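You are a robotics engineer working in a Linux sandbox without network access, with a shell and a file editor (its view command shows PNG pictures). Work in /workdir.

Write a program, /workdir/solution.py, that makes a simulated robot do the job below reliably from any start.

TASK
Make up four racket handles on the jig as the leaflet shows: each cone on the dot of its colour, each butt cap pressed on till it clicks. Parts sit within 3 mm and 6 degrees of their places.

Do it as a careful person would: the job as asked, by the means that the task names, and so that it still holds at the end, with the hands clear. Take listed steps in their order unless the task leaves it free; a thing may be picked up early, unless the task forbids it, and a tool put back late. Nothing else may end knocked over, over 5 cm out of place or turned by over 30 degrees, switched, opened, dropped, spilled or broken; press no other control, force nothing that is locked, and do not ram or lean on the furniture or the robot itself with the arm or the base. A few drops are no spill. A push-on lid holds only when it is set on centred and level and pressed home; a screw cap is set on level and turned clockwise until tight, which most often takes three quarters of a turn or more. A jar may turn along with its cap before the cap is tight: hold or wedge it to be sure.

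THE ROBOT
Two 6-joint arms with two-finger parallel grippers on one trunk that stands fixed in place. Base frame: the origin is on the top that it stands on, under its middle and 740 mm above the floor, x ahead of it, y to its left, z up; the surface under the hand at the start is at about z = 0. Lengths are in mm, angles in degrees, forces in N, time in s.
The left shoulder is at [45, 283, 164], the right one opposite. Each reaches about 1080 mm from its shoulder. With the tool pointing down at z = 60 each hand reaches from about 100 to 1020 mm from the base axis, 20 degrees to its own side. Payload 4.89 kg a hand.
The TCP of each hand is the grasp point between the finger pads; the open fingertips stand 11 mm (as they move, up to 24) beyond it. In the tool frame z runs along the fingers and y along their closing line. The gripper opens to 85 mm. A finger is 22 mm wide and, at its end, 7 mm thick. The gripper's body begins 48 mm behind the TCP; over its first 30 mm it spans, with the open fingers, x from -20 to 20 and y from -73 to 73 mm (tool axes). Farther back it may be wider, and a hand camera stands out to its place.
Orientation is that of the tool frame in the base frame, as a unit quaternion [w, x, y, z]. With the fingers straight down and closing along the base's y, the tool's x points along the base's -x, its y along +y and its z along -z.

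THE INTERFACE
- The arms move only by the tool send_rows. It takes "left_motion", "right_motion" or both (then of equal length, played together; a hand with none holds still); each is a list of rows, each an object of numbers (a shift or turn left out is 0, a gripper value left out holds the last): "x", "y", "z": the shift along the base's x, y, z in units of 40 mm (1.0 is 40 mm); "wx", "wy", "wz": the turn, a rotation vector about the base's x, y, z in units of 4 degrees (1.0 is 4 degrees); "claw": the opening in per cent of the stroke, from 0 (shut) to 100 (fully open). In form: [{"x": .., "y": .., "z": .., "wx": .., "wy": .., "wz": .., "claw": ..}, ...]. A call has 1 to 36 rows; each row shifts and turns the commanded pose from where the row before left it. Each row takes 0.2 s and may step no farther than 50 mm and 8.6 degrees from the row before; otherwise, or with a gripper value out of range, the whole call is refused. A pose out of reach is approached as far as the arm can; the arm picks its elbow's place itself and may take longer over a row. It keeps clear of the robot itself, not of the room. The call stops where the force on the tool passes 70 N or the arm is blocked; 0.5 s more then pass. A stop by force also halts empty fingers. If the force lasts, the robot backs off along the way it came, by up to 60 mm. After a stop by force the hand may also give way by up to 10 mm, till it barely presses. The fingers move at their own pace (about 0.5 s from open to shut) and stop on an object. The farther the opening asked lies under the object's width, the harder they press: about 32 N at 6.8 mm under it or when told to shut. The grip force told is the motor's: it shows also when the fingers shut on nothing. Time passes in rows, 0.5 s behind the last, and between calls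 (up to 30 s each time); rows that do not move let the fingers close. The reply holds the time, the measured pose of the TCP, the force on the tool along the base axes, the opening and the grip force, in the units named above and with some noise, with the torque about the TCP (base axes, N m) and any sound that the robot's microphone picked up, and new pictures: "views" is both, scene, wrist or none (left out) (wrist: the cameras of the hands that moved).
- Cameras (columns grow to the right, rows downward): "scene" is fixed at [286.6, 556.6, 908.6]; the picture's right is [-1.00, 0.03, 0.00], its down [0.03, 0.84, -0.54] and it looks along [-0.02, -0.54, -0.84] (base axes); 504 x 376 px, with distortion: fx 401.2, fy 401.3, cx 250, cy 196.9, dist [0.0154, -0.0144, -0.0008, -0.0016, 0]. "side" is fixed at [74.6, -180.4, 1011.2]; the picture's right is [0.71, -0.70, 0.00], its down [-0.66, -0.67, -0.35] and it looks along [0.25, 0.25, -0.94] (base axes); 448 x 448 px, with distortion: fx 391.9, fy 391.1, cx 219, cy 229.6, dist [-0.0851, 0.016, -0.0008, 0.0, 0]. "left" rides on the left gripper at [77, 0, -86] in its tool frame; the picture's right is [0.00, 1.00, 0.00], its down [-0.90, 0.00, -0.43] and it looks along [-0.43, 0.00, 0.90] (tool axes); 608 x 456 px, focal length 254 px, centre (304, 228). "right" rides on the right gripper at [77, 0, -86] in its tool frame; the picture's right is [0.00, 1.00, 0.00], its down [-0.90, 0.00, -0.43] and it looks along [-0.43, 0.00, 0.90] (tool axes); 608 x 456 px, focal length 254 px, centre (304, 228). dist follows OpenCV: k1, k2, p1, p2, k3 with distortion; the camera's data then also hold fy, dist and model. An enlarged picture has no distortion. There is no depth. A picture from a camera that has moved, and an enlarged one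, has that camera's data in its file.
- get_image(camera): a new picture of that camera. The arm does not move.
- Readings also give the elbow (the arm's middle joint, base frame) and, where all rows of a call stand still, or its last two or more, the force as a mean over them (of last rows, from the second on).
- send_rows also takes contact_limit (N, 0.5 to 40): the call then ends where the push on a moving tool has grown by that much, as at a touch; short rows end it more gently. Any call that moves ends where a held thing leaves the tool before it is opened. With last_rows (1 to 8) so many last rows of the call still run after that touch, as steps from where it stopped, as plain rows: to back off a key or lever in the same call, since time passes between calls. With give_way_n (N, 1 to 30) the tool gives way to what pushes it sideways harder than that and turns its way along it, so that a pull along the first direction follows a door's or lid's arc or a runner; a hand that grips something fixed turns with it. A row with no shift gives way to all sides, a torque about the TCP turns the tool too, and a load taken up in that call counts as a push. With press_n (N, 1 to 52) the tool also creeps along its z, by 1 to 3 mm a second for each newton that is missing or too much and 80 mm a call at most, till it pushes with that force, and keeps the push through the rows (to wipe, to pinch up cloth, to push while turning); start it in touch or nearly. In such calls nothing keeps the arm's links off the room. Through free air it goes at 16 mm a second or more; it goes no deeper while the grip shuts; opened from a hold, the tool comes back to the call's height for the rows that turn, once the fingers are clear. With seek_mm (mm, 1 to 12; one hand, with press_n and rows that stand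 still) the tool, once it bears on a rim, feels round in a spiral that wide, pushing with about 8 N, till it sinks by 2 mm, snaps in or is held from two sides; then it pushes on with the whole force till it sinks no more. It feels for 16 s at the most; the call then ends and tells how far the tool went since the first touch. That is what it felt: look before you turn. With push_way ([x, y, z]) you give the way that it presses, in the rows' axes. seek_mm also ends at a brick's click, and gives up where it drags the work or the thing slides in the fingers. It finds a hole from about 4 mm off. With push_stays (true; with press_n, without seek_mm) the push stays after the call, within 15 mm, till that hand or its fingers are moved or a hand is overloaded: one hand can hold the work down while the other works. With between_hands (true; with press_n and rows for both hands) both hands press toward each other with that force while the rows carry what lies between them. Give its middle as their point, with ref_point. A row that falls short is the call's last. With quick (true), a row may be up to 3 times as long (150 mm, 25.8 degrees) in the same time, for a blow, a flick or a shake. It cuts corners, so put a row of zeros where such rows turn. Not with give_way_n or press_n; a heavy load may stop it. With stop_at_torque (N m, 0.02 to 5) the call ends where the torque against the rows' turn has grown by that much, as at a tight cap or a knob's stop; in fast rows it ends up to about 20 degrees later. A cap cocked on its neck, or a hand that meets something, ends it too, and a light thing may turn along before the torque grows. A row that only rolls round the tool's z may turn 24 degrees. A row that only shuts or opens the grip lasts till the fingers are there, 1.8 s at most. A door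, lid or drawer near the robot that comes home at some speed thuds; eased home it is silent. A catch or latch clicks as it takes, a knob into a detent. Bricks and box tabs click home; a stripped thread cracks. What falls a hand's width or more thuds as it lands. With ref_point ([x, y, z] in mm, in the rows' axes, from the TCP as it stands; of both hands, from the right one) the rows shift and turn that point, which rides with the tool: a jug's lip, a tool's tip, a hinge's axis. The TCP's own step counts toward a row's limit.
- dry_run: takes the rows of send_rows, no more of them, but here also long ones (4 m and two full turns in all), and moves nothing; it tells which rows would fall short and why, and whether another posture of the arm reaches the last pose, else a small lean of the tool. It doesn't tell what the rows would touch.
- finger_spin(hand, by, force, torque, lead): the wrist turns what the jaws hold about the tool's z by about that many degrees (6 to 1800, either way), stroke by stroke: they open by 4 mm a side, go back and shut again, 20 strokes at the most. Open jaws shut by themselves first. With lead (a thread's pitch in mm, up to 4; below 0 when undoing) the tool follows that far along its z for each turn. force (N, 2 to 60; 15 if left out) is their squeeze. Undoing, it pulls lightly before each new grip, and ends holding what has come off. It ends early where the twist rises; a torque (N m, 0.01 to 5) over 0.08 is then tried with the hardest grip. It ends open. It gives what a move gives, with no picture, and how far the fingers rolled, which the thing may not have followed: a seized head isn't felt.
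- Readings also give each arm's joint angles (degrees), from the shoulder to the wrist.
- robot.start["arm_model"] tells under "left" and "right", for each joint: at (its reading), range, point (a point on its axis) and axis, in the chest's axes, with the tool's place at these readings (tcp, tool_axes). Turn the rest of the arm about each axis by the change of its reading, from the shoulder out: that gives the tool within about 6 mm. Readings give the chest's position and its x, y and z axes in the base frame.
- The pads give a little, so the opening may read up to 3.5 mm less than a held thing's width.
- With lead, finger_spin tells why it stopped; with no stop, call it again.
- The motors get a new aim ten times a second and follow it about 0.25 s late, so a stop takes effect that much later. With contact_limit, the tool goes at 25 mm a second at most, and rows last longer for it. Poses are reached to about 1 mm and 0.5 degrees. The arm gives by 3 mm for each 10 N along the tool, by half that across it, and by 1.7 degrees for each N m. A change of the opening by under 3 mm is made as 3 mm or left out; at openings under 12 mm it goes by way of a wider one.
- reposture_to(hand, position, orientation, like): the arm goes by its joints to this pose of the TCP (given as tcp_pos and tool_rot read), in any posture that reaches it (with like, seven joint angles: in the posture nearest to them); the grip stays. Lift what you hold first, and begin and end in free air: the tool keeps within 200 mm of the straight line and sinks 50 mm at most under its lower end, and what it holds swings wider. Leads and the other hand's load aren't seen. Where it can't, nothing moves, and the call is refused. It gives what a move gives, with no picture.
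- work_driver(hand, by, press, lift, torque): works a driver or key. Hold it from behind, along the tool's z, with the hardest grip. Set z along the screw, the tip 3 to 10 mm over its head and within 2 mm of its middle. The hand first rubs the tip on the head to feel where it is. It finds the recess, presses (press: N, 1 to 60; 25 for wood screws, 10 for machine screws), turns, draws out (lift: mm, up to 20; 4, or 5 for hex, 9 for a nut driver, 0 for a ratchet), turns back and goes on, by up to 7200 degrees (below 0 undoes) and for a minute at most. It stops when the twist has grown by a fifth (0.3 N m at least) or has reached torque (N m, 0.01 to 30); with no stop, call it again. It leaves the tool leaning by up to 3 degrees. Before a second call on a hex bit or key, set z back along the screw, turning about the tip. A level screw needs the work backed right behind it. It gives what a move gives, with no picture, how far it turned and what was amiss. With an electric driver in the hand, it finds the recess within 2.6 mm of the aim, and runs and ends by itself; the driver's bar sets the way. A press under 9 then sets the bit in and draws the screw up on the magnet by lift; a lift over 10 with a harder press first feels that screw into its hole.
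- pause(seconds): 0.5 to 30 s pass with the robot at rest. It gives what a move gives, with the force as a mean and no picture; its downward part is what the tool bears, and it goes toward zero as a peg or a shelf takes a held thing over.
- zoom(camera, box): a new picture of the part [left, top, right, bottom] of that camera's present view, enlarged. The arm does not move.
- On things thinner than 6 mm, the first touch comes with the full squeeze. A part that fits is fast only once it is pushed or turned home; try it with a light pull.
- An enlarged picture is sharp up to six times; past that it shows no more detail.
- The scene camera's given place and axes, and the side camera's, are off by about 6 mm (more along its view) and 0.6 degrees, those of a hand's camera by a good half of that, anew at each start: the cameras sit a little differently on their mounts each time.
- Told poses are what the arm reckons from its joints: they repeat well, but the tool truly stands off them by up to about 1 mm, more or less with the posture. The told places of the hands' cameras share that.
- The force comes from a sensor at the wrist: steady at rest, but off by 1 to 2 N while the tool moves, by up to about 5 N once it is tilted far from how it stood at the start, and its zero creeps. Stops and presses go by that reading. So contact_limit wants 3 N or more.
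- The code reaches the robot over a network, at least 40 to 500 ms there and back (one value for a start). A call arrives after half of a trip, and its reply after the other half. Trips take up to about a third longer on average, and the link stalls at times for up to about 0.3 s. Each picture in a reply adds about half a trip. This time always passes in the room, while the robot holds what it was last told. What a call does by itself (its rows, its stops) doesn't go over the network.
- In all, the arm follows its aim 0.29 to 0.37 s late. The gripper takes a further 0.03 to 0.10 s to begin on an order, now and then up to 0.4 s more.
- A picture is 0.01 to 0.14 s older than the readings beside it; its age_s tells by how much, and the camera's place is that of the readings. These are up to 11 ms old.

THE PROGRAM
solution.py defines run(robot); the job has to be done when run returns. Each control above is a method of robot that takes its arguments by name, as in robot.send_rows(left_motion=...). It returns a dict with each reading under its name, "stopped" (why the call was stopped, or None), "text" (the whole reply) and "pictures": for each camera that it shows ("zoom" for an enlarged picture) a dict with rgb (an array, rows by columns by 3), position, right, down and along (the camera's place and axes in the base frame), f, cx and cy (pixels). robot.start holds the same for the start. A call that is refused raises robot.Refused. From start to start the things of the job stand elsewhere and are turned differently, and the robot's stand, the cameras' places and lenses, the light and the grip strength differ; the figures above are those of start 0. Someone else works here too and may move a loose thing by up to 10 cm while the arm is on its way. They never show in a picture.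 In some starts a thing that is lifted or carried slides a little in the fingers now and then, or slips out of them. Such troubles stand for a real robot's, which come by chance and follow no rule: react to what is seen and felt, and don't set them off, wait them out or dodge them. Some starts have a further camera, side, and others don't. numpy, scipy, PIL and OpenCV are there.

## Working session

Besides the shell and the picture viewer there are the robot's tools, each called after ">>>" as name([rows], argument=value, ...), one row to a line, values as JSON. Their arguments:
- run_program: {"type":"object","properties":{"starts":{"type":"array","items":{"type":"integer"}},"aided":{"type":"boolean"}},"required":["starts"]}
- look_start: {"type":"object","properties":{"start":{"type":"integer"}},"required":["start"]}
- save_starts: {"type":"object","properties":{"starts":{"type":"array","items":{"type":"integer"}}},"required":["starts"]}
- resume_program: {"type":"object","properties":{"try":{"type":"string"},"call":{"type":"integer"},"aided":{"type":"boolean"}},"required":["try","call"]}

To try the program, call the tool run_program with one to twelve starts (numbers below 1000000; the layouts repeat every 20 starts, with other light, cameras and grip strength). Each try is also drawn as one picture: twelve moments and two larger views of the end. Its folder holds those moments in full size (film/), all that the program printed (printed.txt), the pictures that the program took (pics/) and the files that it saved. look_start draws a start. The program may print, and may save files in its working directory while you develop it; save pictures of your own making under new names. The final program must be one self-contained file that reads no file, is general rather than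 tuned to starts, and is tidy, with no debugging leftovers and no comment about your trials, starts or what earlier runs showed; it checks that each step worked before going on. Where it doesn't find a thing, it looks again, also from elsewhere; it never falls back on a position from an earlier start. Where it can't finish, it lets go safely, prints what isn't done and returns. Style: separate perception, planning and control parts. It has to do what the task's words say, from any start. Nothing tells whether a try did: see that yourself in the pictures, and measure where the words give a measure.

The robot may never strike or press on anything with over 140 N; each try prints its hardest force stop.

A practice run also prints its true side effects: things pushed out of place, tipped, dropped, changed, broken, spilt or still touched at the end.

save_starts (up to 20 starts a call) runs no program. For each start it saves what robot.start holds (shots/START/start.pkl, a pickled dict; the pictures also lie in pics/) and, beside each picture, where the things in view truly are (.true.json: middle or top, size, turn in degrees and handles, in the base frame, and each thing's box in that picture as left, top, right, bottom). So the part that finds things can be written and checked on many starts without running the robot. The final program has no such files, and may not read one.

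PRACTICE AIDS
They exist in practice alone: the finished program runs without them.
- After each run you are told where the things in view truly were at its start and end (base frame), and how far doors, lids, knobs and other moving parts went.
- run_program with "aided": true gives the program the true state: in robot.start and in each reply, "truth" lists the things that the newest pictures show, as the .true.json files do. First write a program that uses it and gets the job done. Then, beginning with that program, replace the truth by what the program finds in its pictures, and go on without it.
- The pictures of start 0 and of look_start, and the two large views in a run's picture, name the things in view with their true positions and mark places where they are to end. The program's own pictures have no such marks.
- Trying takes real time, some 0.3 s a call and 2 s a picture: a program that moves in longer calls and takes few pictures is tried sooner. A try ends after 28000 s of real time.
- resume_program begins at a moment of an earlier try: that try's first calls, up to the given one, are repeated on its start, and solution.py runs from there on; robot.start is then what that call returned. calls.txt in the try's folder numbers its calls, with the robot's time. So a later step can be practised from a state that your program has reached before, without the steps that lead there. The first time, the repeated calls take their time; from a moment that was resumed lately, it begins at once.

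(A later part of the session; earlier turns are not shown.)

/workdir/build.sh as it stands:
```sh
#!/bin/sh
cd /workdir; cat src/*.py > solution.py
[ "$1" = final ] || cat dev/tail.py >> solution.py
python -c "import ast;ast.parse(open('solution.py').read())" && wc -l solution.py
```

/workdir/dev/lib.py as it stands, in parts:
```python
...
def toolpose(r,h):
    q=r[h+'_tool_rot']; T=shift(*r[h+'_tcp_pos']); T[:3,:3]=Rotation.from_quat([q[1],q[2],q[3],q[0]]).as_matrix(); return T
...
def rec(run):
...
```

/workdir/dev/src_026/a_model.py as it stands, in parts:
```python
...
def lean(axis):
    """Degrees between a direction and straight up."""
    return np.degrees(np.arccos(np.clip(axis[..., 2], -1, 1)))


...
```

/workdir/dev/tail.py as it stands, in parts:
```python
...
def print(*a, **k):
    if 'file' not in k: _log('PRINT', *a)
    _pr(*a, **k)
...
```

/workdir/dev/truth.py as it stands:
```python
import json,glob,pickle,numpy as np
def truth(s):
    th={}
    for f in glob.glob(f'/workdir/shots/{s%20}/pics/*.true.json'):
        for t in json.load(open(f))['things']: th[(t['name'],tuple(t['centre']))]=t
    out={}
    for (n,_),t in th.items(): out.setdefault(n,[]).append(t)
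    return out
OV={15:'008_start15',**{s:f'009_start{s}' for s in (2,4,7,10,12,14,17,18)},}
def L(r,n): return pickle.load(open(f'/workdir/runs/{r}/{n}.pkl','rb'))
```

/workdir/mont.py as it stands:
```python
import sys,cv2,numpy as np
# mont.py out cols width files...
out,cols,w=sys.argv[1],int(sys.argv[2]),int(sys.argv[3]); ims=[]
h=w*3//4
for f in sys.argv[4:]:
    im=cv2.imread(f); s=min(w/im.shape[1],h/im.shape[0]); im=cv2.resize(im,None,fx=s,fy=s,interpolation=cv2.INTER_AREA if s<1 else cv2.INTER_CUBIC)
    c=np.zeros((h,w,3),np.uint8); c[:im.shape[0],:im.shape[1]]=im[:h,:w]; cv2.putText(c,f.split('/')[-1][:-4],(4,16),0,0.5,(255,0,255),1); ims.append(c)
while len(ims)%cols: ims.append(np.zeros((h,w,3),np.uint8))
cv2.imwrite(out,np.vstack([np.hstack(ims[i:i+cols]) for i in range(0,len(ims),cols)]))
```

>>> run_program(starts=[41,42,43,45,47,48,53,54])

```text
start 41: the program ran to its end; ended at 1618 s after 800 calls; force stops 0; side effects: none; picture: runs/027_start41/film.png
truly, at the start (base frame, mm): handle jig middle [160.0, 75.0, 61.0], turned -90.0 degrees; handle cone middle [299.0, -170.0, 33.0], turned -152.0 degrees; wooden handle middle [200.0, 364.0, 83.0], turned 105.0 degrees; handle cone middle [193.0, -254.0, 33.0], turned -61.0 degrees; wooden handle middle [218.0, 294.0, 83.0], turned 105.0 degrees; handle cone middle [347.0, -177.0, 33.0], turned 48.0 degrees; wooden handle middle [277.0, 384.0, 83.0], turned 105.0 degrees; handle cone middle [231.0, -112.0, 25.0], turned -112.0 degrees; wooden handle middle [295.0, 314.0, 83.0], turned 105.0 degrees; butt cap middle [255.0, -267.0, 16.0], turned 71.0 degrees; butt cap middle [310.0, -281.0, 12.0], turned -131.0 degrees; butt cap middle [207.0, -159.0, 16.0], turned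 90.0 degrees; butt cap middle [314.0, -110.0, 12.0], turned -179.0 degrees; handle leaflet middle [510.0, 88.0, 133.0], turned -91.0 degrees; cone board middle [250.0, -195.0, 17.0], turned -90.0 degrees; red t-shirt middle [267.0, -494.0, 32.0], its own corners (two of the hem, then the upper outer ends) [[346.0, -490.0, 1.0], [274.0, -498.0, 1.0], [218.0, -396.0, 1.0], [322.0, -571.0, 1.0]], the middle of its top edge [183.0, -472.0, 5.0], 21% lying open
truly, at the end (base frame, mm): handle jig middle [160.0, 75.0, 61.0], turned -90.0 degrees; handle cone middle [160.0, 180.0, 51.0], turned 15.0 degrees; wooden handle middle [160.0, -30.0, 139.0], turned 90.0 degrees; handle cone middle [160.0, 110.0, 51.0], turned -70.0 degrees; wooden handle middle [160.0, 110.0, 139.0], turned 89.0 degrees; handle cone middle [160.0, 40.0, 51.0], turned 49.0 degrees; wooden handle middle [160.0, 180.0, 139.0], turned 91.0 degrees; handle cone middle [161.0, -30.0, 51.0], turned -59.0 degrees; wooden handle middle [160.0, 40.0, 139.0], turned 91.0 degrees; butt cap middle [160.0, 40.0, 211.0], turned 91.0 degrees; butt cap middle [160.0, 110.0, 211.0], turned -142.0 degrees; butt cap middle [160.0, -30.0, 211.0], turned 89.0 degrees; butt cap middle [160.0, 180.0, 211.0], turned -179.0 degrees; unwinder leaflet middle [529.0, -365.0, 813.0], turned -90.0 degrees
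Trouble: the yellow cone has slipped out of the fingers
Trouble: the green cone has slipped out of the fingers
Trouble: the handle has slipped out of the fingers
Trouble: the handle has slipped out of the fingers
Trouble: the butt cap has slipped out of the fingers
Trouble: the butt cap has slipped out of the fingers
Trouble: the butt cap has slipped out of the fingers
Trouble: the butt cap has slipped out of the fingers
All four handles are made up.

start 42: the program ran to its end; ended at 1776 s after 797 calls; force stops 0; side effects: none; picture: runs/027_start42/film.png
truly, at the start (base frame, mm): handle jig middle [158.0, 210.0, 61.0], turned -169.0 degrees; handle cone middle [373.0, -118.0, 33.0], turned 32.0 degrees; wooden handle middle [240.0, 431.0, 83.0], turned 90.0 degrees; handle cone middle [347.0, -177.0, 33.0], turned 67.0 degrees; wooden handle middle [240.0, 359.0, 83.0], turned 90.0 degrees; handle cone middle [351.0, -62.0, 25.0], turned 142.0 degrees; wooden handle middle [320.0, 431.0, 83.0], turned 90.0 degrees; handle cone middle [308.0, -109.0, 33.0], turned 90.0 degrees; wooden handle middle [320.0, 359.0, 83.0], turned 90.0 degrees; butt cap middle [204.0, -150.0, 16.0], turned 138.0 degrees; butt cap middle [286.0, -230.0, 12.0], turned 6.0 degrees; butt cap middle [252.0, -58.0, 12.0], turned -26.0 degrees; butt cap middle [257.0, -181.0, 16.0], turned 90.0 degrees; handle leaflet middle [561.0, 75.0, 133.0], turned -91.0 degrees; cone board middle [300.0, -145.0, 17.0], turned -90.0 degrees; handle board middle [280.0, 395.0, 22.0], turned -90.0 degrees
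truly, at the end (base frame, mm): handle jig middle [158.0, 210.0, 61.0], turned -169.0 degrees; handle cone middle [261.0, 231.0, 51.0], turned -168.0 degrees; wooden handle middle [123.0, 203.0, 139.0], turned -124.0 degrees; handle cone middle [192.0, 217.0, 51.0], turned 120.0 degrees; wooden handle middle [261.0, 231.0, 139.0], turned 102.0 degrees; handle cone middle [124.0, 203.0, 51.0], turned -3.0 degrees; wooden handle middle [55.0, 189.0, 139.0], turned 12.0 degrees; handle cone middle [55.0, 189.0, 51.0], turned -154.0 degrees; wooden handle middle [192.0, 217.0, 139.0], turned 147.0 degrees; butt cap middle [261.0, 231.0, 211.0], turned 147.0 degrees; butt cap middle [123.0, 203.0, 211.0], turned -169.0 degrees; butt cap middle [192.0, 217.0, 211.0], turned -33.0 degrees; butt cap middle [55.0, 189.0, 211.0], turned 12.0 degrees
Trouble: the green cone has slipped out of the fingers
Trouble: the blue cone has slipped out of the fingers
Trouble: the handle has slipped out of the fingers
Trouble: the handle is not where it was
Trouble: the handle is not where it was
Trouble: the handle has slipped out of the fingers
Trouble: the butt cap has slipped out of the fingers
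Trouble: the butt cap has slipped out of the fingers
Trouble: the butt cap has slipped out of the fingers
All four handles are made up.

start 43: the program ran to its end; ended at 1451 s after 758 calls; force stops 0; side effects: none; picture: runs/027_start43/film.png
truly, at the start (base frame, mm): handle jig middle [206.0, 151.0, 61.0], turned -103.0 degrees; handle cone middle [360.0, -144.0, 33.0], turned -31.0 degrees; wooden handle middle [240.0, 431.0, 83.0], turned 90.0 degrees; handle cone middle [320.0, -195.0, 33.0], turned -84.0 degrees; wooden handle middle [240.0, 359.0, 83.0], turned 90.0 degrees; handle cone middle [391.0, -201.0, 33.0], turned 39.0 degrees; wooden handle middle [320.0, 431.0, 83.0], turned 90.0 degrees; handle cone middle [363.0, -87.0, 33.0], turned 128.0 degrees; wooden handle middle [320.0, 359.0, 83.0], turned 90.0 degrees; butt cap middle [202.0, -109.0, 16.0], turned 90.0 degrees; butt cap middle [207.0, -212.0, 16.0], turned -154.0 degrees; butt cap middle [313.0, -47.0, 8.0], turned 167.0 degrees; butt cap middle [263.0, -56.0, 12.0], turned -91.0 degrees; handle leaflet middle [549.0, 138.0, 133.0], turned -91.0 degrees; cone board middle [300.0, -145.0, 17.0], turned -90.0 degrees; handle board middle [280.0, 395.0, 22.0], turned -90.0 degrees
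truly, at the end (base frame, mm): handle jig middle [206.0, 151.0, 61.0], turned -103.0 degrees; handle cone middle [230.0, 253.0, 51.0], turned 31.0 degrees; wooden handle middle [230.0, 253.0, 139.0], turned -148.0 degrees; handle cone middle [214.0, 186.0, 51.0], turned 4.0 degrees; wooden handle middle [182.0, 49.0, 139.0], turned 76.0 degrees; handle cone middle [198.0, 117.0, 51.0], turned 63.0 degrees; wooden handle middle [214.0, 185.0, 139.0], turned 32.0 degrees; handle cone middle [183.0, 49.0, 51.0], turned -88.0 degrees; wooden handle middle [198.0, 117.0, 139.0], turned -104.0 degrees; butt cap middle [198.0, 117.0, 211.0], turned 122.0 degrees; butt cap middle [214.0, 185.0, 211.0], turned -13.0 degrees; butt cap middle [182.0, 49.0, 211.0], turned 31.0 degrees; butt cap middle [230.0, 253.0, 211.0], turned -57.0 degrees
Trouble: the yellow cone has slipped out of the fingers
Trouble: the green cone has slipped out of the fingers
Trouble: the handle has slipped out of the fingers
Trouble: the handle has slipped out of the fingers
Trouble: the butt cap has slipped out of the fingers
Trouble: the butt cap has slipped out of the fingers
Trouble: the butt cap has slipped out of the fingers
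All four handles are made up.

start 45: the program ran to its end; ended at 1799 s after 840 calls; force stops 0; side effects: none; picture: runs/027_start45/film.png
truly, at the start (base frame, mm): handle jig middle [219.0, 87.0, 61.0], turned 161.0 degrees; handle cone middle [388.0, -109.0, 33.0], turned 90.0 degrees; wooden handle middle [240.0, 431.0, 83.0], turned 90.0 degrees; handle cone middle [308.0, -181.0, 33.0], turned 90.0 degrees; wooden handle middle [240.0, 359.0, 83.0], turned 90.0 degrees; handle cone middle [367.0, -153.0, 33.0], turned -166.0 degrees; wooden handle middle [320.0, 431.0, 83.0], turned 90.0 degrees; handle cone middle [328.0, -83.0, 33.0], turned 165.0 degrees; wooden handle middle [320.0, 359.0, 83.0], turned 90.0 degrees; butt cap middle [416.0, 37.0, 8.0], turned -123.0 degrees; butt cap middle [373.0, -230.0, 12.0], turned 61.0 degrees; butt cap middle [257.0, -109.0, 16.0], turned 90.0 degrees; butt cap middle [257.0, -181.0, 16.0], turned 90.0 degrees; handle leaflet middle [565.0, 106.0, 133.0], turned -87.0 degrees; cone board middle [300.0, -145.0, 17.0], turned -90.0 degrees; handle board middle [280.0, 395.0, 22.0], turned -90.0 degrees
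truly, at the end (base frame, mm): handle jig middle [219.0, 87.0, 61.0], turned 161.0 degrees; handle cone middle [319.0, 53.0, 51.0], turned 131.0 degrees; wooden handle middle [120.0, 121.0, 139.0], turned 161.0 degrees; handle cone middle [252.0, 76.0, 51.0], turned 125.0 degrees; wooden handle middle [319.0, 53.0, 139.0], turned 71.0 degrees; handle cone middle [186.0, 99.0, 51.0], turned -131.0 degrees; wooden handle middle [186.0, 98.0, 139.0], turned 26.0 degrees; handle cone middle [120.0, 121.0, 51.0], turned -127.0 degrees; wooden handle middle [252.0, 76.0, 139.0], turned -64.0 degrees; butt cap middle [186.0, 98.0, 212.0], turned -153.0 degrees; butt cap middle [120.0, 121.0, 212.0], turned -154.0 degrees; butt cap middle [319.0, 53.0, 211.0], turned -155.0 degrees; butt cap middle [252.0, 76.0, 211.0], turned 116.0 degrees
Trouble: the green cone has slipped out of the fingers
Trouble: the yellow cone has slipped out of the fingers
Trouble: there is no way to the seat of the yellow cone
Trouble: the handle has slipped out of the fingers
Trouble: the handle has slipped out of the fingers
Trouble: the butt cap has slipped out of the fingers
Trouble: the butt cap has slipped out of the fingers
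Trouble: the butt cap has slipped out of the fingers
All four handles are made up.

start 47: the program ran to its end; ended at 1520 s after 743 calls; force stops 0; side effects: none; picture: runs/027_start47/film.png
truly, at the start (base frame, mm): handle jig middle [151.0, 44.0, 61.0], turned -100.0 degrees; handle cone middle [210.0, -147.0, 25.0], turned -19.0 degrees; wooden handle middle [204.0, 330.0, 83.0], turned 86.0 degrees; handle cone middle [276.0, -223.0, 33.0], turned -56.0 degrees; wooden handle middle [198.0, 258.0, 83.0], turned 86.0 degrees; handle cone middle [306.0, -285.0, 33.0], turned 56.0 degrees; wooden handle middle [283.0, 324.0, 83.0], turned 86.0 degrees; handle cone middle [320.0, -160.0, 25.0], turned 154.0 degrees; wooden handle middle [278.0, 252.0, 83.0], turned 86.0 degrees; butt cap middle [152.0, -209.0, 16.0], turned 90.0 degrees; butt cap middle [157.0, -361.0, 8.0], turned -133.0 degrees; butt cap middle [200.0, -229.0, 16.0], turned 168.0 degrees; butt cap middle [207.0, -281.0, 16.0], turned 90.0 degrees; handle leaflet middle [519.0, 17.0, 133.0], turned -88.0 degrees; red t-shirt middle [267.0, -544.0, 32.0], its own corners (two of the hem, then the upper outer ends) [[346.0, -540.0, 1.0], [274.0, -548.0, 1.0], [218.0, -446.0, 1.0], [322.0, -621.0, 1.0]], the middle of its top edge [183.0, -522.0, 5.0], 21% lying open; handle board middle [241.0, 291.0, 22.0], turned -94.0 degrees
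truly, at the end (base frame, mm): handle jig middle [151.0, 44.0, 61.0], turned -100.0 degrees; handle cone middle [170.0, 147.0, 51.0], turned -147.0 degrees; wooden handle middle [145.0, 9.0, 139.0], turned 79.0 degrees; handle cone middle [157.0, 78.0, 51.0], turned 22.0 degrees; wooden handle middle [157.0, 79.0, 139.0], turned 80.0 degrees; handle cone middle [145.0, 9.0, 51.0], turned 126.0 degrees; wooden handle middle [132.0, -59.0, 139.0], turned 34.0 degrees; handle cone middle [132.0, -59.0, 51.0], turned 166.0 degrees; wooden handle middle [170.0, 147.0, 139.0], turned 80.0 degrees; butt cap middle [132.0, -59.0, 211.0], turned 79.0 degrees; butt cap middle [170.0, 147.0, 211.0], turned 80.0 degrees; butt cap middle [145.0, 9.0, 211.0], turned -11.0 degrees; butt cap middle [157.0, 79.0, 211.0], turned 80.0 degrees
Trouble: the blue cone has slipped out of the fingers
Trouble: the green cone has slipped out of the fingers
Trouble: the handle has slipped out of the fingers
Trouble: the handle has slipped out of the fingers
Trouble: the butt cap has slipped out of the fingers
Trouble: the butt cap has slipped out of the fingers
Trouble: the butt cap has slipped out of the fingers
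All four handles are made up.

start 48: the program ran to its end; ended at 1967 s after 783 calls; force stops 0; side effects: none; picture: runs/027_start48/film.png
truly, at the start (base frame, mm): handle jig middle [210.0, 125.0, 61.0], turned -90.0 degrees; handle cone middle [363.0, -48.0, 25.0], turned 136.0 degrees; wooden handle middle [240.0, 431.0, 83.0], turned 90.0 degrees; handle cone middle [354.0, -195.0, 33.0], turned 29.0 degrees; wooden handle middle [240.0, 359.0, 83.0], turned 90.0 degrees; handle cone middle [377.0, -142.0, 33.0], turned 161.0 degrees; wooden handle middle [320.0, 431.0, 83.0], turned 90.0 degrees; handle cone middle [311.0, -114.0, 33.0], turned 90.0 degrees; wooden handle middle [320.0, 359.0, 83.0], turned 90.0 degrees; butt cap middle [215.0, -138.0, 16.0], turned 54.0 degrees; butt cap middle [236.0, -232.0, 13.0], turned 101.0 degrees; butt cap middle [300.0, -66.0, 13.0], turned 11.0 degrees; butt cap middle [260.0, -186.0, 16.0], turned 90.0 degrees; handle leaflet middle [570.0, 141.0, 133.0], turned -88.0 degrees; cone board middle [303.0, -150.0, 17.0], turned -90.0 degrees; unwinder leaflet middle [579.0, -315.0, 813.0], turned -90.0 degrees
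truly, at the end (base frame, mm): handle jig middle [210.0, 125.0, 61.0], turned -90.0 degrees; handle cone middle [211.0, 230.0, 51.0], turned -76.0 degrees; wooden handle middle [210.0, 230.0, 139.0], turned -180.0 degrees; handle cone middle [210.0, 161.0, 51.0], turned 86.0 degrees; wooden handle middle [210.0, 90.0, 139.0], turned -44.0 degrees; handle cone middle [210.0, 91.0, 51.0], turned -155.0 degrees; wooden handle middle [210.0, 160.0, 139.0], turned 44.0 degrees; handle cone middle [209.0, 20.0, 51.0], turned 165.0 degrees; wooden handle middle [123.0, 96.0, 12.0], turned 103.0 degrees; butt cap middle [210.0, 90.0, 211.0], turned 46.0 degrees; butt cap middle [210.0, 160.0, 211.0], turned 133.0 degrees; butt cap middle [210.0, 231.0, 212.0], turned 134.0 degrees; butt cap middle [214.0, -42.0, 15.0], turned 37.0 degrees
Trouble: the yellow cone has slipped out of the fingers
Trouble: the green cone has slipped out of the fingers
Trouble: the handle has slipped out of the fingers
Trouble: the handle has slipped out of the fingers
Trouble: the butt cap has slipped out of the fingers
Trouble: the fingers have missed the butt cap
Trouble: the butt cap has slipped out of the fingers
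Trouble: the fingers have missed the butt cap
Trouble: the butt cap has slipped out of the fingers
All four handles are made up.

start 53: the program ran to its end; ended at 2000 s after 892 calls; force stops 0; side effects: none; picture: runs/027_start53/film.png
truly, at the start (base frame, mm): handle jig middle [167.0, 168.0, 61.0], turned 5.0 degrees; handle cone middle [330.0, -251.0, 33.0], turned 8.0 degrees; wooden handle middle [292.0, 380.0, 83.0], turned 91.0 degrees; handle cone middle [266.0, -213.0, 33.0], turned 7.0 degrees; wooden handle middle [293.0, 308.0, 83.0], turned 91.0 degrees; handle cone middle [388.0, -231.0, 33.0], turned 90.0 degrees; wooden handle middle [372.0, 381.0, 83.0], turned 91.0 degrees; handle cone middle [340.0, -138.0, 33.0], turned 88.0 degrees; wooden handle middle [373.0, 309.0, 83.0], turned 91.0 degrees; butt cap middle [195.0, -176.0, 16.0], turned -153.0 degrees; butt cap middle [206.0, -248.0, 16.0], turned -169.0 degrees; butt cap middle [397.0, -101.0, 8.0], turned 18.0 degrees; butt cap middle [250.0, -113.0, 13.0], turned -98.0 degrees; handle leaflet middle [562.0, -4.0, 133.0], turned -92.0 degrees; handle board middle [332.0, 344.0, 22.0], turned -89.0 degrees; cone board middle [300.0, -195.0, 17.0], turned -90.0 degrees
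truly, at the end (base frame, mm): handle jig middle [167.0, 168.0, 61.0], turned 5.0 degrees; handle cone middle [62.0, 159.0, 51.0], turned 80.0 degrees; wooden handle middle [271.0, 177.0, 139.0], turned 89.0 degrees; handle cone middle [132.0, 164.0, 51.0], turned -100.0 degrees; wooden handle middle [280.0, -6.0, 36.0], turned 177.0 degrees; handle cone middle [202.0, 171.0, 51.0], turned 146.0 degrees; wooden handle middle [62.0, 158.0, 139.0], turned 96.0 degrees; handle cone middle [271.0, 178.0, 51.0], turned -74.0 degrees; wooden handle middle [303.0, -15.0, 12.0], turned 90.0 degrees; butt cap middle [273.0, 102.0, 8.0], turned 61.0 degrees; butt cap middle [234.0, -54.0, 8.0], turned 116.0 degrees; butt cap middle [62.0, 158.0, 211.0], turned 6.0 degrees; butt cap middle [271.0, 177.0, 211.0], turned -91.0 degrees
Trouble: the yellow cone has slipped out of the fingers
Trouble: the fingers have missed the red cone
Trouble: the yellow cone has slipped out of the fingers
Trouble: the handle has slipped out of the fingers
Trouble: the handle has slipped out of the fingers
Trouble: the handle has slipped out of the fingers
Trouble: the handle is not where it was
Trouble: the handle is not where it was
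Trouble: the handle is not where it was
Trouble: the handle is not where it was
Trouble: the handle is not where it was
Trouble: the handle is not where it was
Trouble: the handle is hidden from the camera
Trouble: the fingers have missed the handle
Trouble: the right arm did not get there: it fell short
Trouble: the butt cap has slipped out of the fingers
Trouble: the butt cap has slipped out of the fingers
Not done: station 2 has no handle; station 3 has no handle; station 2 has no butt cap; station 3 has no butt cap

start 54: the program ran to its end; ended at 1525 s after 651 calls; force stops 0; side effects: none; picture: runs/027_start54/film.png
truly, at the start (base frame, mm): handle jig middle [167.0, 50.0, 61.0], turned -109.0 degrees; handle cone middle [304.0, -249.0, 33.0], turned 9.0 degrees; wooden handle middle [194.0, 351.0, 83.0], turned 111.0 degrees; handle cone middle [280.0, -95.0, 10.0], turned -179.0 degrees; wooden handle middle [220.0, 284.0, 83.0], turned 111.0 degrees; handle cone middle [302.0, -201.0, 33.0], turned 4.0 degrees; wooden handle middle [268.0, 380.0, 83.0], turned 111.0 degrees; handle cone middle [251.0, -192.0, 33.0], turned -87.0 degrees; wooden handle middle [294.0, 313.0, 83.0], turned 111.0 degrees; butt cap middle [352.0, -173.0, 16.0], turned -59.0 degrees; butt cap middle [152.0, -231.0, 16.0], turned 90.0 degrees; butt cap middle [227.0, -135.0, 16.0], turned 31.0 degrees; butt cap middle [205.0, -217.0, 16.0], turned -99.0 degrees; handle leaflet middle [500.0, 51.0, 133.0], turned -90.0 degrees; cone board middle [250.0, -195.0, 17.0], turned -90.0 degrees; red t-shirt middle [267.0, -494.0, 32.0], its own corners (two of the hem, then the upper outer ends) [[346.0, -490.0, 1.0], [274.0, -498.0, 1.0], [218.0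, -396.0, 1.0], [322.0, -571.0, 1.0]], the middle of its top edge [183.0, -472.0, 5.0], 21% lying open
truly, at the end (base frame, mm): handle jig middle [167.0, 50.0, 61.0], turned -109.0 degrees; handle cone middle [228.0, 77.0, 10.0], turned -36.0 degrees; wooden handle middle [134.0, -50.0, 139.0], turned -154.0 degrees; handle cone middle [179.0, 83.0, 51.0], turned -94.0 degrees; wooden handle middle [178.0, 83.0, 139.0], turned 115.0 degrees; handle cone middle [156.0, 17.0, 51.0], turned -124.0 degrees; wooden handle middle [261.0, 210.0, 17.0], turned -179.0 degrees; handle cone middle [134.0, -50.0, 51.0], turned -139.0 degrees; wooden handle middle [156.0, 17.0, 139.0], turned 117.0 degrees; butt cap middle [156.0, 17.0, 211.0], turned -63.0 degrees; butt cap middle [132.0, -109.0, 14.0], turned -161.0 degrees; butt cap middle [178.0, 83.0, 211.0], turned 24.0 degrees; butt cap middle [134.0, -50.0, 211.0], turned -109.0 degrees; unwinder leaflet middle [529.0, -365.0, 813.0], turned -90.0 degrees
Trouble: the blue cone has slipped out of the fingers
Trouble: the green cone has slipped out of the fingers
Trouble: the green cone cannot be reached
Trouble: the green cone cannot be reached
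Trouble: the green cone cannot be reached
Trouble: the green cone cannot be reached
Trouble: the green cone cannot be reached
Trouble: the handle has slipped out of the fingers
Trouble: the butt cap has slipped out of the fingers
Trouble: the butt cap has slipped out of the fingers
Not done: station 4 has no cone; station 4 has no handle; station 4 has no butt cap
```

```bash
cd /workdir && ./build.sh final; grep -n -E "==|DROP|PRINT|seated|lower|heard|held" runs/027_start48/log.txt | sed -n '/== handle/,$p' | cut -c1-190
```

```text
1936 solution.py
157:[262  943s] == handle 0
162:[278  981s]   held handle [209.5  21.7 222.2] h45.2 t0.2 s0.98 moved [-0.2  1.2  1.6] [ 0.2 -0.  -0.1]
163:[279  984s]   lower from [209.7  20.9 128.9] t0.1
165:[282 1000s]   lower True [209.8  21.6  63.7] F [0.2, -0.2, 0.9]
166:[286 1008s]   seated handle [209.9  21.4 138.6] h89.9 t0.3 s1.00 off [ 0.2  0.2 -0.4]
167:[286 1008s] == handle 1
171:[298 1033s] DROP handle [246.7 304.1 188.9]
172:[299 1036s]      right {} [265.4, 283.7, 247.8] F [-0.7, 0.8, -0.4] w 50.8  ['heard: thud']
173:[299 1036s] PRINT Trouble: the handle has slipped out of the fingers
185:[312 1075s] == handle 2
190:[327 1117s]   held handle [211.  161.8 222.2] h0.2 t0.1 s0.91 moved [0.1 0.6 1.4] [-0.2  0.1 -0.2]
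191:[328 1119s]   lower from [210.1 161.2 128.8] t0.3
193:[331 1135s]   lower True [210.2 160.9  63.3] F [-0.3, -0.1, 0.7]
194:[335 1143s]   seated handle [210.1 160.4 138.6] h89.6 t0.1 s1.00 off [ 0.1 -0.4 -0.4]
195:[335 1143s] == handle 3
199:[349 1174s]   held handle [214.6 236.  220.8] h44.8 t0.4 s0.92 moved [-2.1  0.6  1.4] [ 0.1 -0.1 -0. ]
200:[350 1177s]   lower from [210.5 231.7 129. ] t0.1
202:[353 1194s]   lower True [210.6 231.4  62.6] F [0.1, 0.1, -0.2]
203:[357 1203s]   seated handle [210.3 231.3 138.7] h90.3 t0.0 s1.00 off [ 0.1  0.1 -0.3]
204:[357 1203s] == handle 1
209:[369 1230s] DROP handle [295.5 248.2  95.1]
210:[370 1232s] PRINT Trouble: the handle has slipped out of the fingers
220:[383 1282s] == handle 1
224:[400 1334s]   held handle [225.9  92.2 218. ] h179.9 t0.7 s0.97 moved [ 0.1 -0.3  0.2] [ 0.1  0.2 -0.2]
225:[401 1336s]   lower from [210.7  90.4 128.6] t0.2
227:[404 1361s]   lower True [210.4  90.2  63.6] F [0.5, -0.9, -0.2]
228:[408 1369s]   seated handle [211.3  90.6 138.7] h90.7 t0.1 s0.89 off [ 0.7 -0.4 -0.3]
237:[420 1398s] == butt cap 0
241:[433 1431s] DROP butt cap [ 217.2 -113.9  122.3]
242:[434 1433s]      left {} [224.8, -116.6, 142.0] F [0.6, -0.5, -1.2] w 51.7  ['heard: thud']
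243:[434 1433s] PRINT Trouble: the butt cap has slipped out of the fingers
252:[447 1508s] == butt cap 1
256:[463 1562s]   held butt cap [210.6  91.2 282.2] h-0.2 t0.8 s0.96 moved [-0.4  0.6  1.4] [-0.1 -0.6 -0.1]
257:[463 1562s]   seated handle [210.1  90.8 138.8] h90.7 t0.1 s1.00 off [ 0.  -0.2 -0.2]
258:[464 1565s]   lower from [210.7  90.8 222.2] t0.2
260:[467 1581s]   lower True [211.4  90.5 203.2] F [-0.2, 0.6, 0.8]
261:[471 1589s]   seated butt cap [210.5  90.8 211.2] h90.7 t1.0 s1.00 off [ 0.4 -0.2  0.2]
262:[476 1596s]   seated butt cap [210.6  90.7 211.2] h90.7 t1.0 s0.99 off [ 0.4 -0.1  0.2]
265:[482 1619s]      left {'press_n': 34, 'push_way': [0, 0, -1]} [211.9, 89.6, 241.0] F [-1.7, 2.6, 32.5] w 0.0  ['heard: snap']
266:[485 1626s] == butt cap 2
270:[497 1664s] PRINT Trouble: the fingers have missed the butt cap
278:[508 1703s] == butt cap 3
282:[522 1744s] DROP butt cap [ 282.7 -119.9   98.4]
283:[523 1746s]      left {} [275.1, -123.9, 117.8] F [-0.3, 0.6, -0.6] w 51.7  ['heard: thud']
284:[523 1746s] PRINT Trouble: the butt cap has slipped out of the fingers
292:[535 1787s] == butt cap 0
297:[550 1844s]   held butt cap [225.1  21.9 280.7] h-0.3 t1.5 s0.99 moved [-0.2  1.1  1.5] [-0.8 -1.4  0. ]
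298:[550 1844s]   seated handle [210.3  21.4 139. ] h89.9 t0.2 s1.00 off [0.2 0.7 0. ]
299:[551 1847s]   lower from [210.   21.1 222.5] t0.1
301:[553 1861s]   lower True [210.2  22.1 203.7] F [-0.5, 0.4, 1.0]
302:[557 1869s]   seated butt cap [209.6  22.1 212.4] h89.6 t0.6 s0.99 off [-0.5  0.9  1.4]
303:[562 1877s]   seated butt cap [209.9  21.6 211.4] h89.7 t1.2 s1.00 off [-0.1  1.   0.4]
305:[566 1890s]      right {'press_n': 18, 'push_way': [0, 0, -1]} [210.0, 22.4, 240.9] F [-0.8, -1.0, 19.0] w 0.0  ['heard: snap']
306:[569 1896s] == butt cap 2
315:[583 1963s]      right {} [217.5, 34.5, 338.4] F [-1.6, 0.8, -0.6] w 29.2  ['heard: pop']
320:[596 2016s] PRINT Trouble: the fingers have missed the butt cap
321:[601 2028s]      right {} [127.0, -187.9, 679.7] F [0.3, 0.3, -0.8] w 85.3  ['heard: thud, thud, thud']
328:[609 2065s] == butt cap 3
346:[658 2214s]   held butt cap [230.  248.9 273.6] h-135.2 t1.9 s0.89 moved [0.6 0.  3.5] [0.  2.  0.2]
347:[658 2214s]   seated handle [210.5 231.2 138.5] h89.6 t0.1 s0.99 off [ 0.3 -0.1 -0.5]
348:[659 2216s]   lower from [210.4 230.9 222.3] t0.1
350:[661 2228s]   lower True [211.4 231.2 203.7] F [0.8, 0.6, 1.8]
351:[662 2232s]      left {} [219.0, 239.5, 232.6] F [0.6, 0.6, -0.4] w 44.3  ['heard: snap']
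352:[665 2237s]   seated butt cap [210.2 231.  211. ] h89.7 t0.2 s0.92 off [ 0.1 -0.5 -0. ]
353:[665 2237s] == butt cap 2
368:[700 2335s] DROP butt cap [365.  126.4 105.2]
369:[701 2337s]      left {} [369.7, 139.2, 121.5] F [0.7, 0.7, -0.5] w 51.7  ['heard: thud']
370:[701 2337s] PRINT Trouble: the butt cap has slipped out of the fingers
376:[714 2366s] == butt cap 2
394:[758 2489s]   held butt cap [230.2 179.9 273.7] h-135.2 t1.6 s0.96 moved [ 1.1 -0.4  3.3] [ 0.3  1.7 -0.4]
395:[758 2489s]   seated handle [210.1 160.8 138.7] h88.6 t0.1 s1.00 off [ 0.3 -0.4 -0.3]
396:[759 2491s]   lower from [210.3 160.7 222.2] t0.2
398:[762 2504s]   lower True [211.2 160.4 203.7] F [0.5, 0.3, 1.5]
399:[766 2511s]   seated butt cap [210.2 160.3 211.1] h88.1 t0.2 s0.90 off [ 0.2 -0.9  0.1]
400:[771 2518s]   seated butt cap [210.2 160.5 211.1] h88.5 t1.0 s1.00 off [ 0.1 -0.7  0.1]
403:[777 2537s]      left {'press_n': 34, 'push_way': [0, 0, -1]} [211.8, 160.1, 240.9] F [-2.9, 1.9, 33.5] w 0.0  ['heard: snap']
404:[783 2550s] PRINT All four handles are made up.
```

View /workdir/runs/027_start48/film.png

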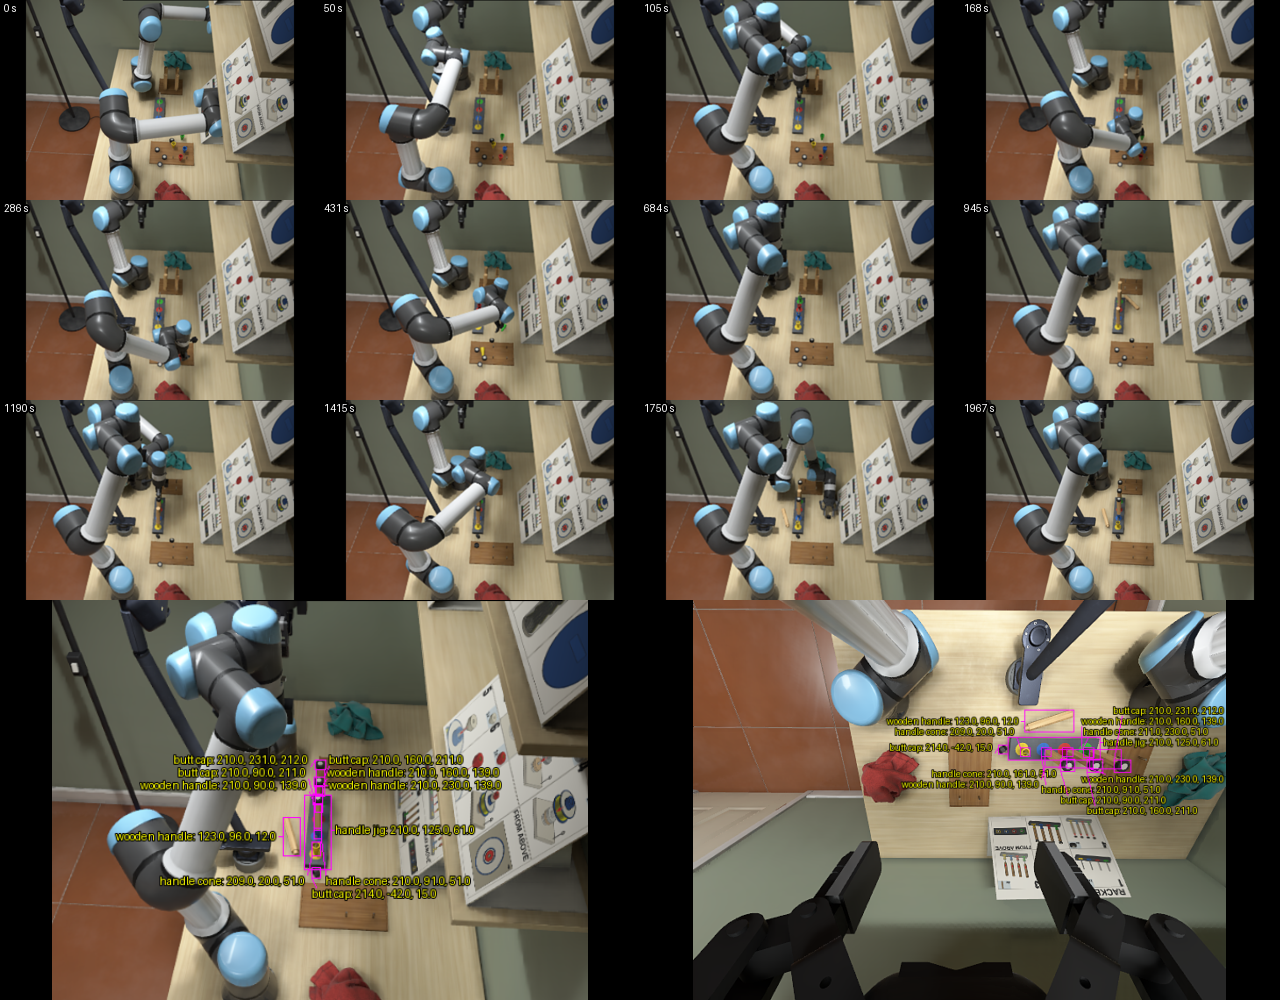

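```bash
cd /workdir && sed -n '266,277p;284,296p;306,328p' runs/027_start48/log.txt | cut -c1-210; ls runs/027_start48/o5[7-9]* runs/027_start48/o60*
```

```text
[485 1626s] == butt cap 2
[488 1647s]   plan left c6.4 g0 open44 lean10 pick3.9 [ 235.4 -234.6   34.1]
[490 1649s]   examine butt cap [ 236.7 -231.8   12.9] h-79.7 t23.4 s1.00
[492 1653s]   plan left c5.7 g0 open44 lean9 pick3.8 [ 235.8 -234.9   34. ]
[497 1664s] PRINT Trouble: the fingers have missed the butt cap
[508 1703s] survey True [ -60. -546.] [690. 798.] ['yellow', 'blue', 'red', 'green'] [('leaflet', array([480., 147.])), ('heap', array([ 321., -444.])), ('heap', array([315., 681.]))]
[508 1703s]       jig [210.5 125.6  25.8] h90.0 t0.0 s0.76
[508 1703s]       cone board [ 305.5 -148.3    4. ] h0.3 t0.0 s0.97
[508 1703s]       handle board [280.6 396.4   4. ] h-0.1 t0.0 s1.00
[508 1703s]       butt cap [ 298.2 -274.2    7.5] h7.7 t0.0 s1.00
[508 1703s]       butt cap [302.  -64.7  12.6] h7.3 t22.5 s1.00
[508 1703s]       butt cap [215.5 -40.5  14.7] h3.8 t88.2 s0.98
[523 1746s] PRINT Trouble: the butt cap has slipped out of the fingers
[535 1787s] survey True [ -60. -546.] [690. 798.] ['yellow', 'blue', 'red', 'green'] [('leaflet', array([480., 147.])), ('heap', array([ 321., -444.])), ('heap', array([315., 681.]))]
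[535 1787s]       jig [210.6 125.7  25.8] h89.9 t0.0 s0.76
[535 1787s]       cone board [ 305.4 -148.3    4. ] h0.3 t0.0 s0.97
[535 1787s]       handle board [280.9 396.6   4. ] h-0.1 t0.0 s1.00
[535 1787s]       butt cap [301.9 -64.6  12.6] h6.9 t22.4 s1.00
[535 1787s]       butt cap [ 211.2 -107.    15.5] h176.0 t180.0 s1.00
[535 1787s]       butt cap [215.4 -40.5  14.7] h1.6 t88.4 s1.00
[535 1787s] == butt cap 0
[538 1813s]   plan right c6.0 g0 open44 lean8 pick3.5 [302.4 -61.9  33.8]
[539 1814s]     track True cone board [ 299.7 -148.7    4. ] h0.4 t0.0 s0.85 moved [-5.7 -0.4 -0. ]
[540 1815s]   examine butt cap [299.5 -64.8  12.8] h10.1 t22.4 s0.91
[542 1820s]   plan right c5.4 g0.5 open44 lean8 pick3.3 [299.9 -57.1  33.3]
[569 1896s] == butt cap 2
[569 1896s]   plan None
[575 1906s]   examine butt cap [ 208.7 -107.1   15.5] h176.8 t180.0 s1.00
[575 1906s]   plan None
[580 1912s]   examine butt cap [212.6 -40.6  14.7] h105.2 t89.5 s0.97
[580 1912s]   plan None
[580 1914s]   plan None
[580 1915s]   plan None
[580 1916s]   plan None
[583 1963s]      right {} [217.5, 34.5, 338.4] F [-1.6, 0.8, -0.6] w 29.2  ['heard: pop']
[584 1967s]   plan right c23.5 g8.3 open25 lean46 pick13.9 [222.4 -54.1  30.6]
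[585 1968s]     track True butt cap [216.4 -40.3  16.1] h15.1 t77.6 s0.56 moved [3.8 0.3 1.4]
[586 1970s]   examine butt cap [214.1 -41.4  14.7] h30.9 t87.6 s0.88
[589 1996s]   plan right c21.4 g8.3 open25 lean45 pick12.4 [223.2 -54.9  31.1]
[596 2016s] PRINT Trouble: the fingers have missed the butt cap
[601 2028s]      right {} [127.0, -187.9, 679.7] F [0.3, 0.3, -0.8] w 85.3  ['heard: thud, thud, thud']
[609 2065s] survey True [ -60. -546.] [690. 798.] ['yellow', 'blue', 'red', 'green'] [('leaflet', array([480., 147.])), ('heap', array([ 321., -444.])), ('heap', array([315., 681.]))]
[609 2065s]       jig [210.6 125.7  25.8] h90.0 t0.0 s0.79
[609 2065s]       cone board [ 304.9 -148.9    4. ] h0.2 t0.0 s1.00
[609 2065s]       handle board [280.8 396.5   4. ] h-0.1 t0.0 s1.00
[609 2065s]       butt cap [377.2  91.7   7.5] h176.0 t180.0 s1.00
[609 2065s]       butt cap [ 210.8 -107.6   15.5] h179.0 t180.0 s1.00
[609 2065s] == butt cap 3
runs/027_start48/o575_examine.jpg
runs/027_start48/o580_examine.jpg
runs/027_start48/o586_examine.jpg
runs/027_start48/o609_survey.jpg
```

```bash
cd /workdir && cat > dev/calls.py <<'E'
from lib import *
r=rec(sys.argv[1])
for n in range(int(sys.argv[2]),int(sys.argv[3])):
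    c,a,x=r[n]
    if c=='send_rows':
        h='left' if 'left_motion' in a else 'right'; rows=a[h+'_motion']; T=toolpose(x,h)
        print(n,h,len(rows),[k for k in rows if 'claw' in k],{k:v for k,v in a.items() if 'motion' not in k},T[:3,3].round(1),'lean',lean(-T[:3,2]).round(),'w',x[h+'_width'],'F',x[h+'_ft_force'],(x['stopped'] or '')[:60],[l for l in x['text'].splitlines() if l.startswith('heard')])
    else: print(n,c)
E
python dev/calls.py 027_start48 566 603; python mont.py v/a.png 3 520 runs/027_start48/o575_examine.jpg runs/027_start48/o580_examine.jpg runs/027_start48/o586_examine.jpg
```

```text
566 right 6 [] {'press_n': 18, 'push_way': [0, 0, -1]} [210.   22.4 240.9] lean 0.0 w 0.0 F [-0.8, -1.0, 19.0]  ['heard: snap']
567 right 2 [] {} [209.8  22.2 242. ] lean 0.0 w 0.0 F [0.1, 0.1, -0.4]  []
568 right 3 [] {} [209.9  21.2 251.4] lean 0.0 w 0.0 F [0.1, 0.0, -0.5]  []
569 right 5 [] {} [209.9  21.1 340.2] lean 0.0 w 0.0 F [0.1, -0.2, -0.7]  []
570 dry_run
571 right 2 [{'claw': 100.0}] {} [209.9  21.1 340.2] lean 0.0 w 85.3 F [0.2, 0.0, -0.4]  []
572 right 18 [] {} [209.3 -41.6 224.7] lean 20.0 w 85.3 F [0.5, -0.3, -0.5]  []
573 right 3 [] {} [209.1 -41.5 194.1] lean 20.0 w 85.3 F [0.6, -0.4, -0.2]  []
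574 get_image
575 zoom
576 dry_run
577 right 3 [] {} [208.7 -41.7 223.5] lean 20.0 w 85.3 F [0.6, -0.3, -1.2]  []
578 right 4 [] {} [212.6  23.6 193.5] lean 20.0 w 85.3 F [0.4, -0.5, -0.8]  []
579 get_image
580 zoom
581 dry_run
582 right 2 [{'claw': 29.411764705882355}] {} [212.9  24.  193.4] lean 20.0 w 28.8 F [-0.9, -0.2, -1.5]  []
583 right 20 [] {} [217.5  34.5 338.4] lean 35.0 w 29.2 F [-1.6, 0.8, -0.6]  ['heard: pop']
584 right 10 [] {} [ 260.7 -106.7   93. ] lean 46.0 w 29.2 F [-1.3, 1.9, 0.1]  []
585 get_image
586 zoom
587 dry_run
588 right 2 [{'claw': 29.411764705882355}] {} [ 260.7 -106.8   92.9] lean 46.0 w 29.2 F [-1.2, 2.0, 0.0]  []
589 right 3 [] {} [ 259.3 -107.9   94.6] lean 44.0 w 29.2 F [-1.4, 1.8, -0.4]  []
590 right 3 [] {} [ 258.3 -106.9   94.6] lean 45.0 w 29.2 F [-1.9, 1.7, -0.3]  []
591 right 3 [] {} [ 259.5 -107.9   95.4] lean 45.0 w 29.2 F [-1.8, 2.2, -0.3]  []
592 right 3 [] {} [ 258.5 -107.9   95.4] lean 45.0 w 29.2 F [-1.5, 1.7, -0.3]  []
593 right 20 [] {'contact_limit': 7.0} [222.3 -55.1  30.4] lean 45.0 w 29.2 F [-1.2, 1.9, -0.1]  []
594 right 3 [{'claw': 0}] {} [222.4 -55.1  30.4] lean 45.0 w 30.0 F [-1.1, 2.0, -0.2]  []
595 right 2 [{'claw': 29.411764705882355}] {} [222.4 -55.1  30.4] lean 45.0 w 28.8 F [-1.4, 2.1, 0.1]  []
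596 right 19 [] {'contact_limit': 10} [ 258.2 -106.9   93.1] lean 45.0 w 28.8 F [-2.0, 1.8, -0.5]  []
597 dry_run
598 right 2 [{'claw': 29.411764705882355}] {} [ 258.2 -106.9   93.1] lean 45.0 w 28.8 F [-2.2, 1.7, -0.5]  []
599 right 6 [] {} [231.5 -75.2 213.2] lean 32.0 w 28.8 F [-1.1, 1.2, -0.6]  []
600 right 17 [] {} [ 127.1 -187.9  679.7] lean 0.0 w 28.8 F [0.1, 0.6, -0.9]  []
601 right 2 [{'claw': 100.0}] {} [ 127.  -187.9  679.7] lean 0.0 w 85.3 F [0.3, 0.3, -0.8]  ['heard: thud, thud, thud']
602 get_image
```

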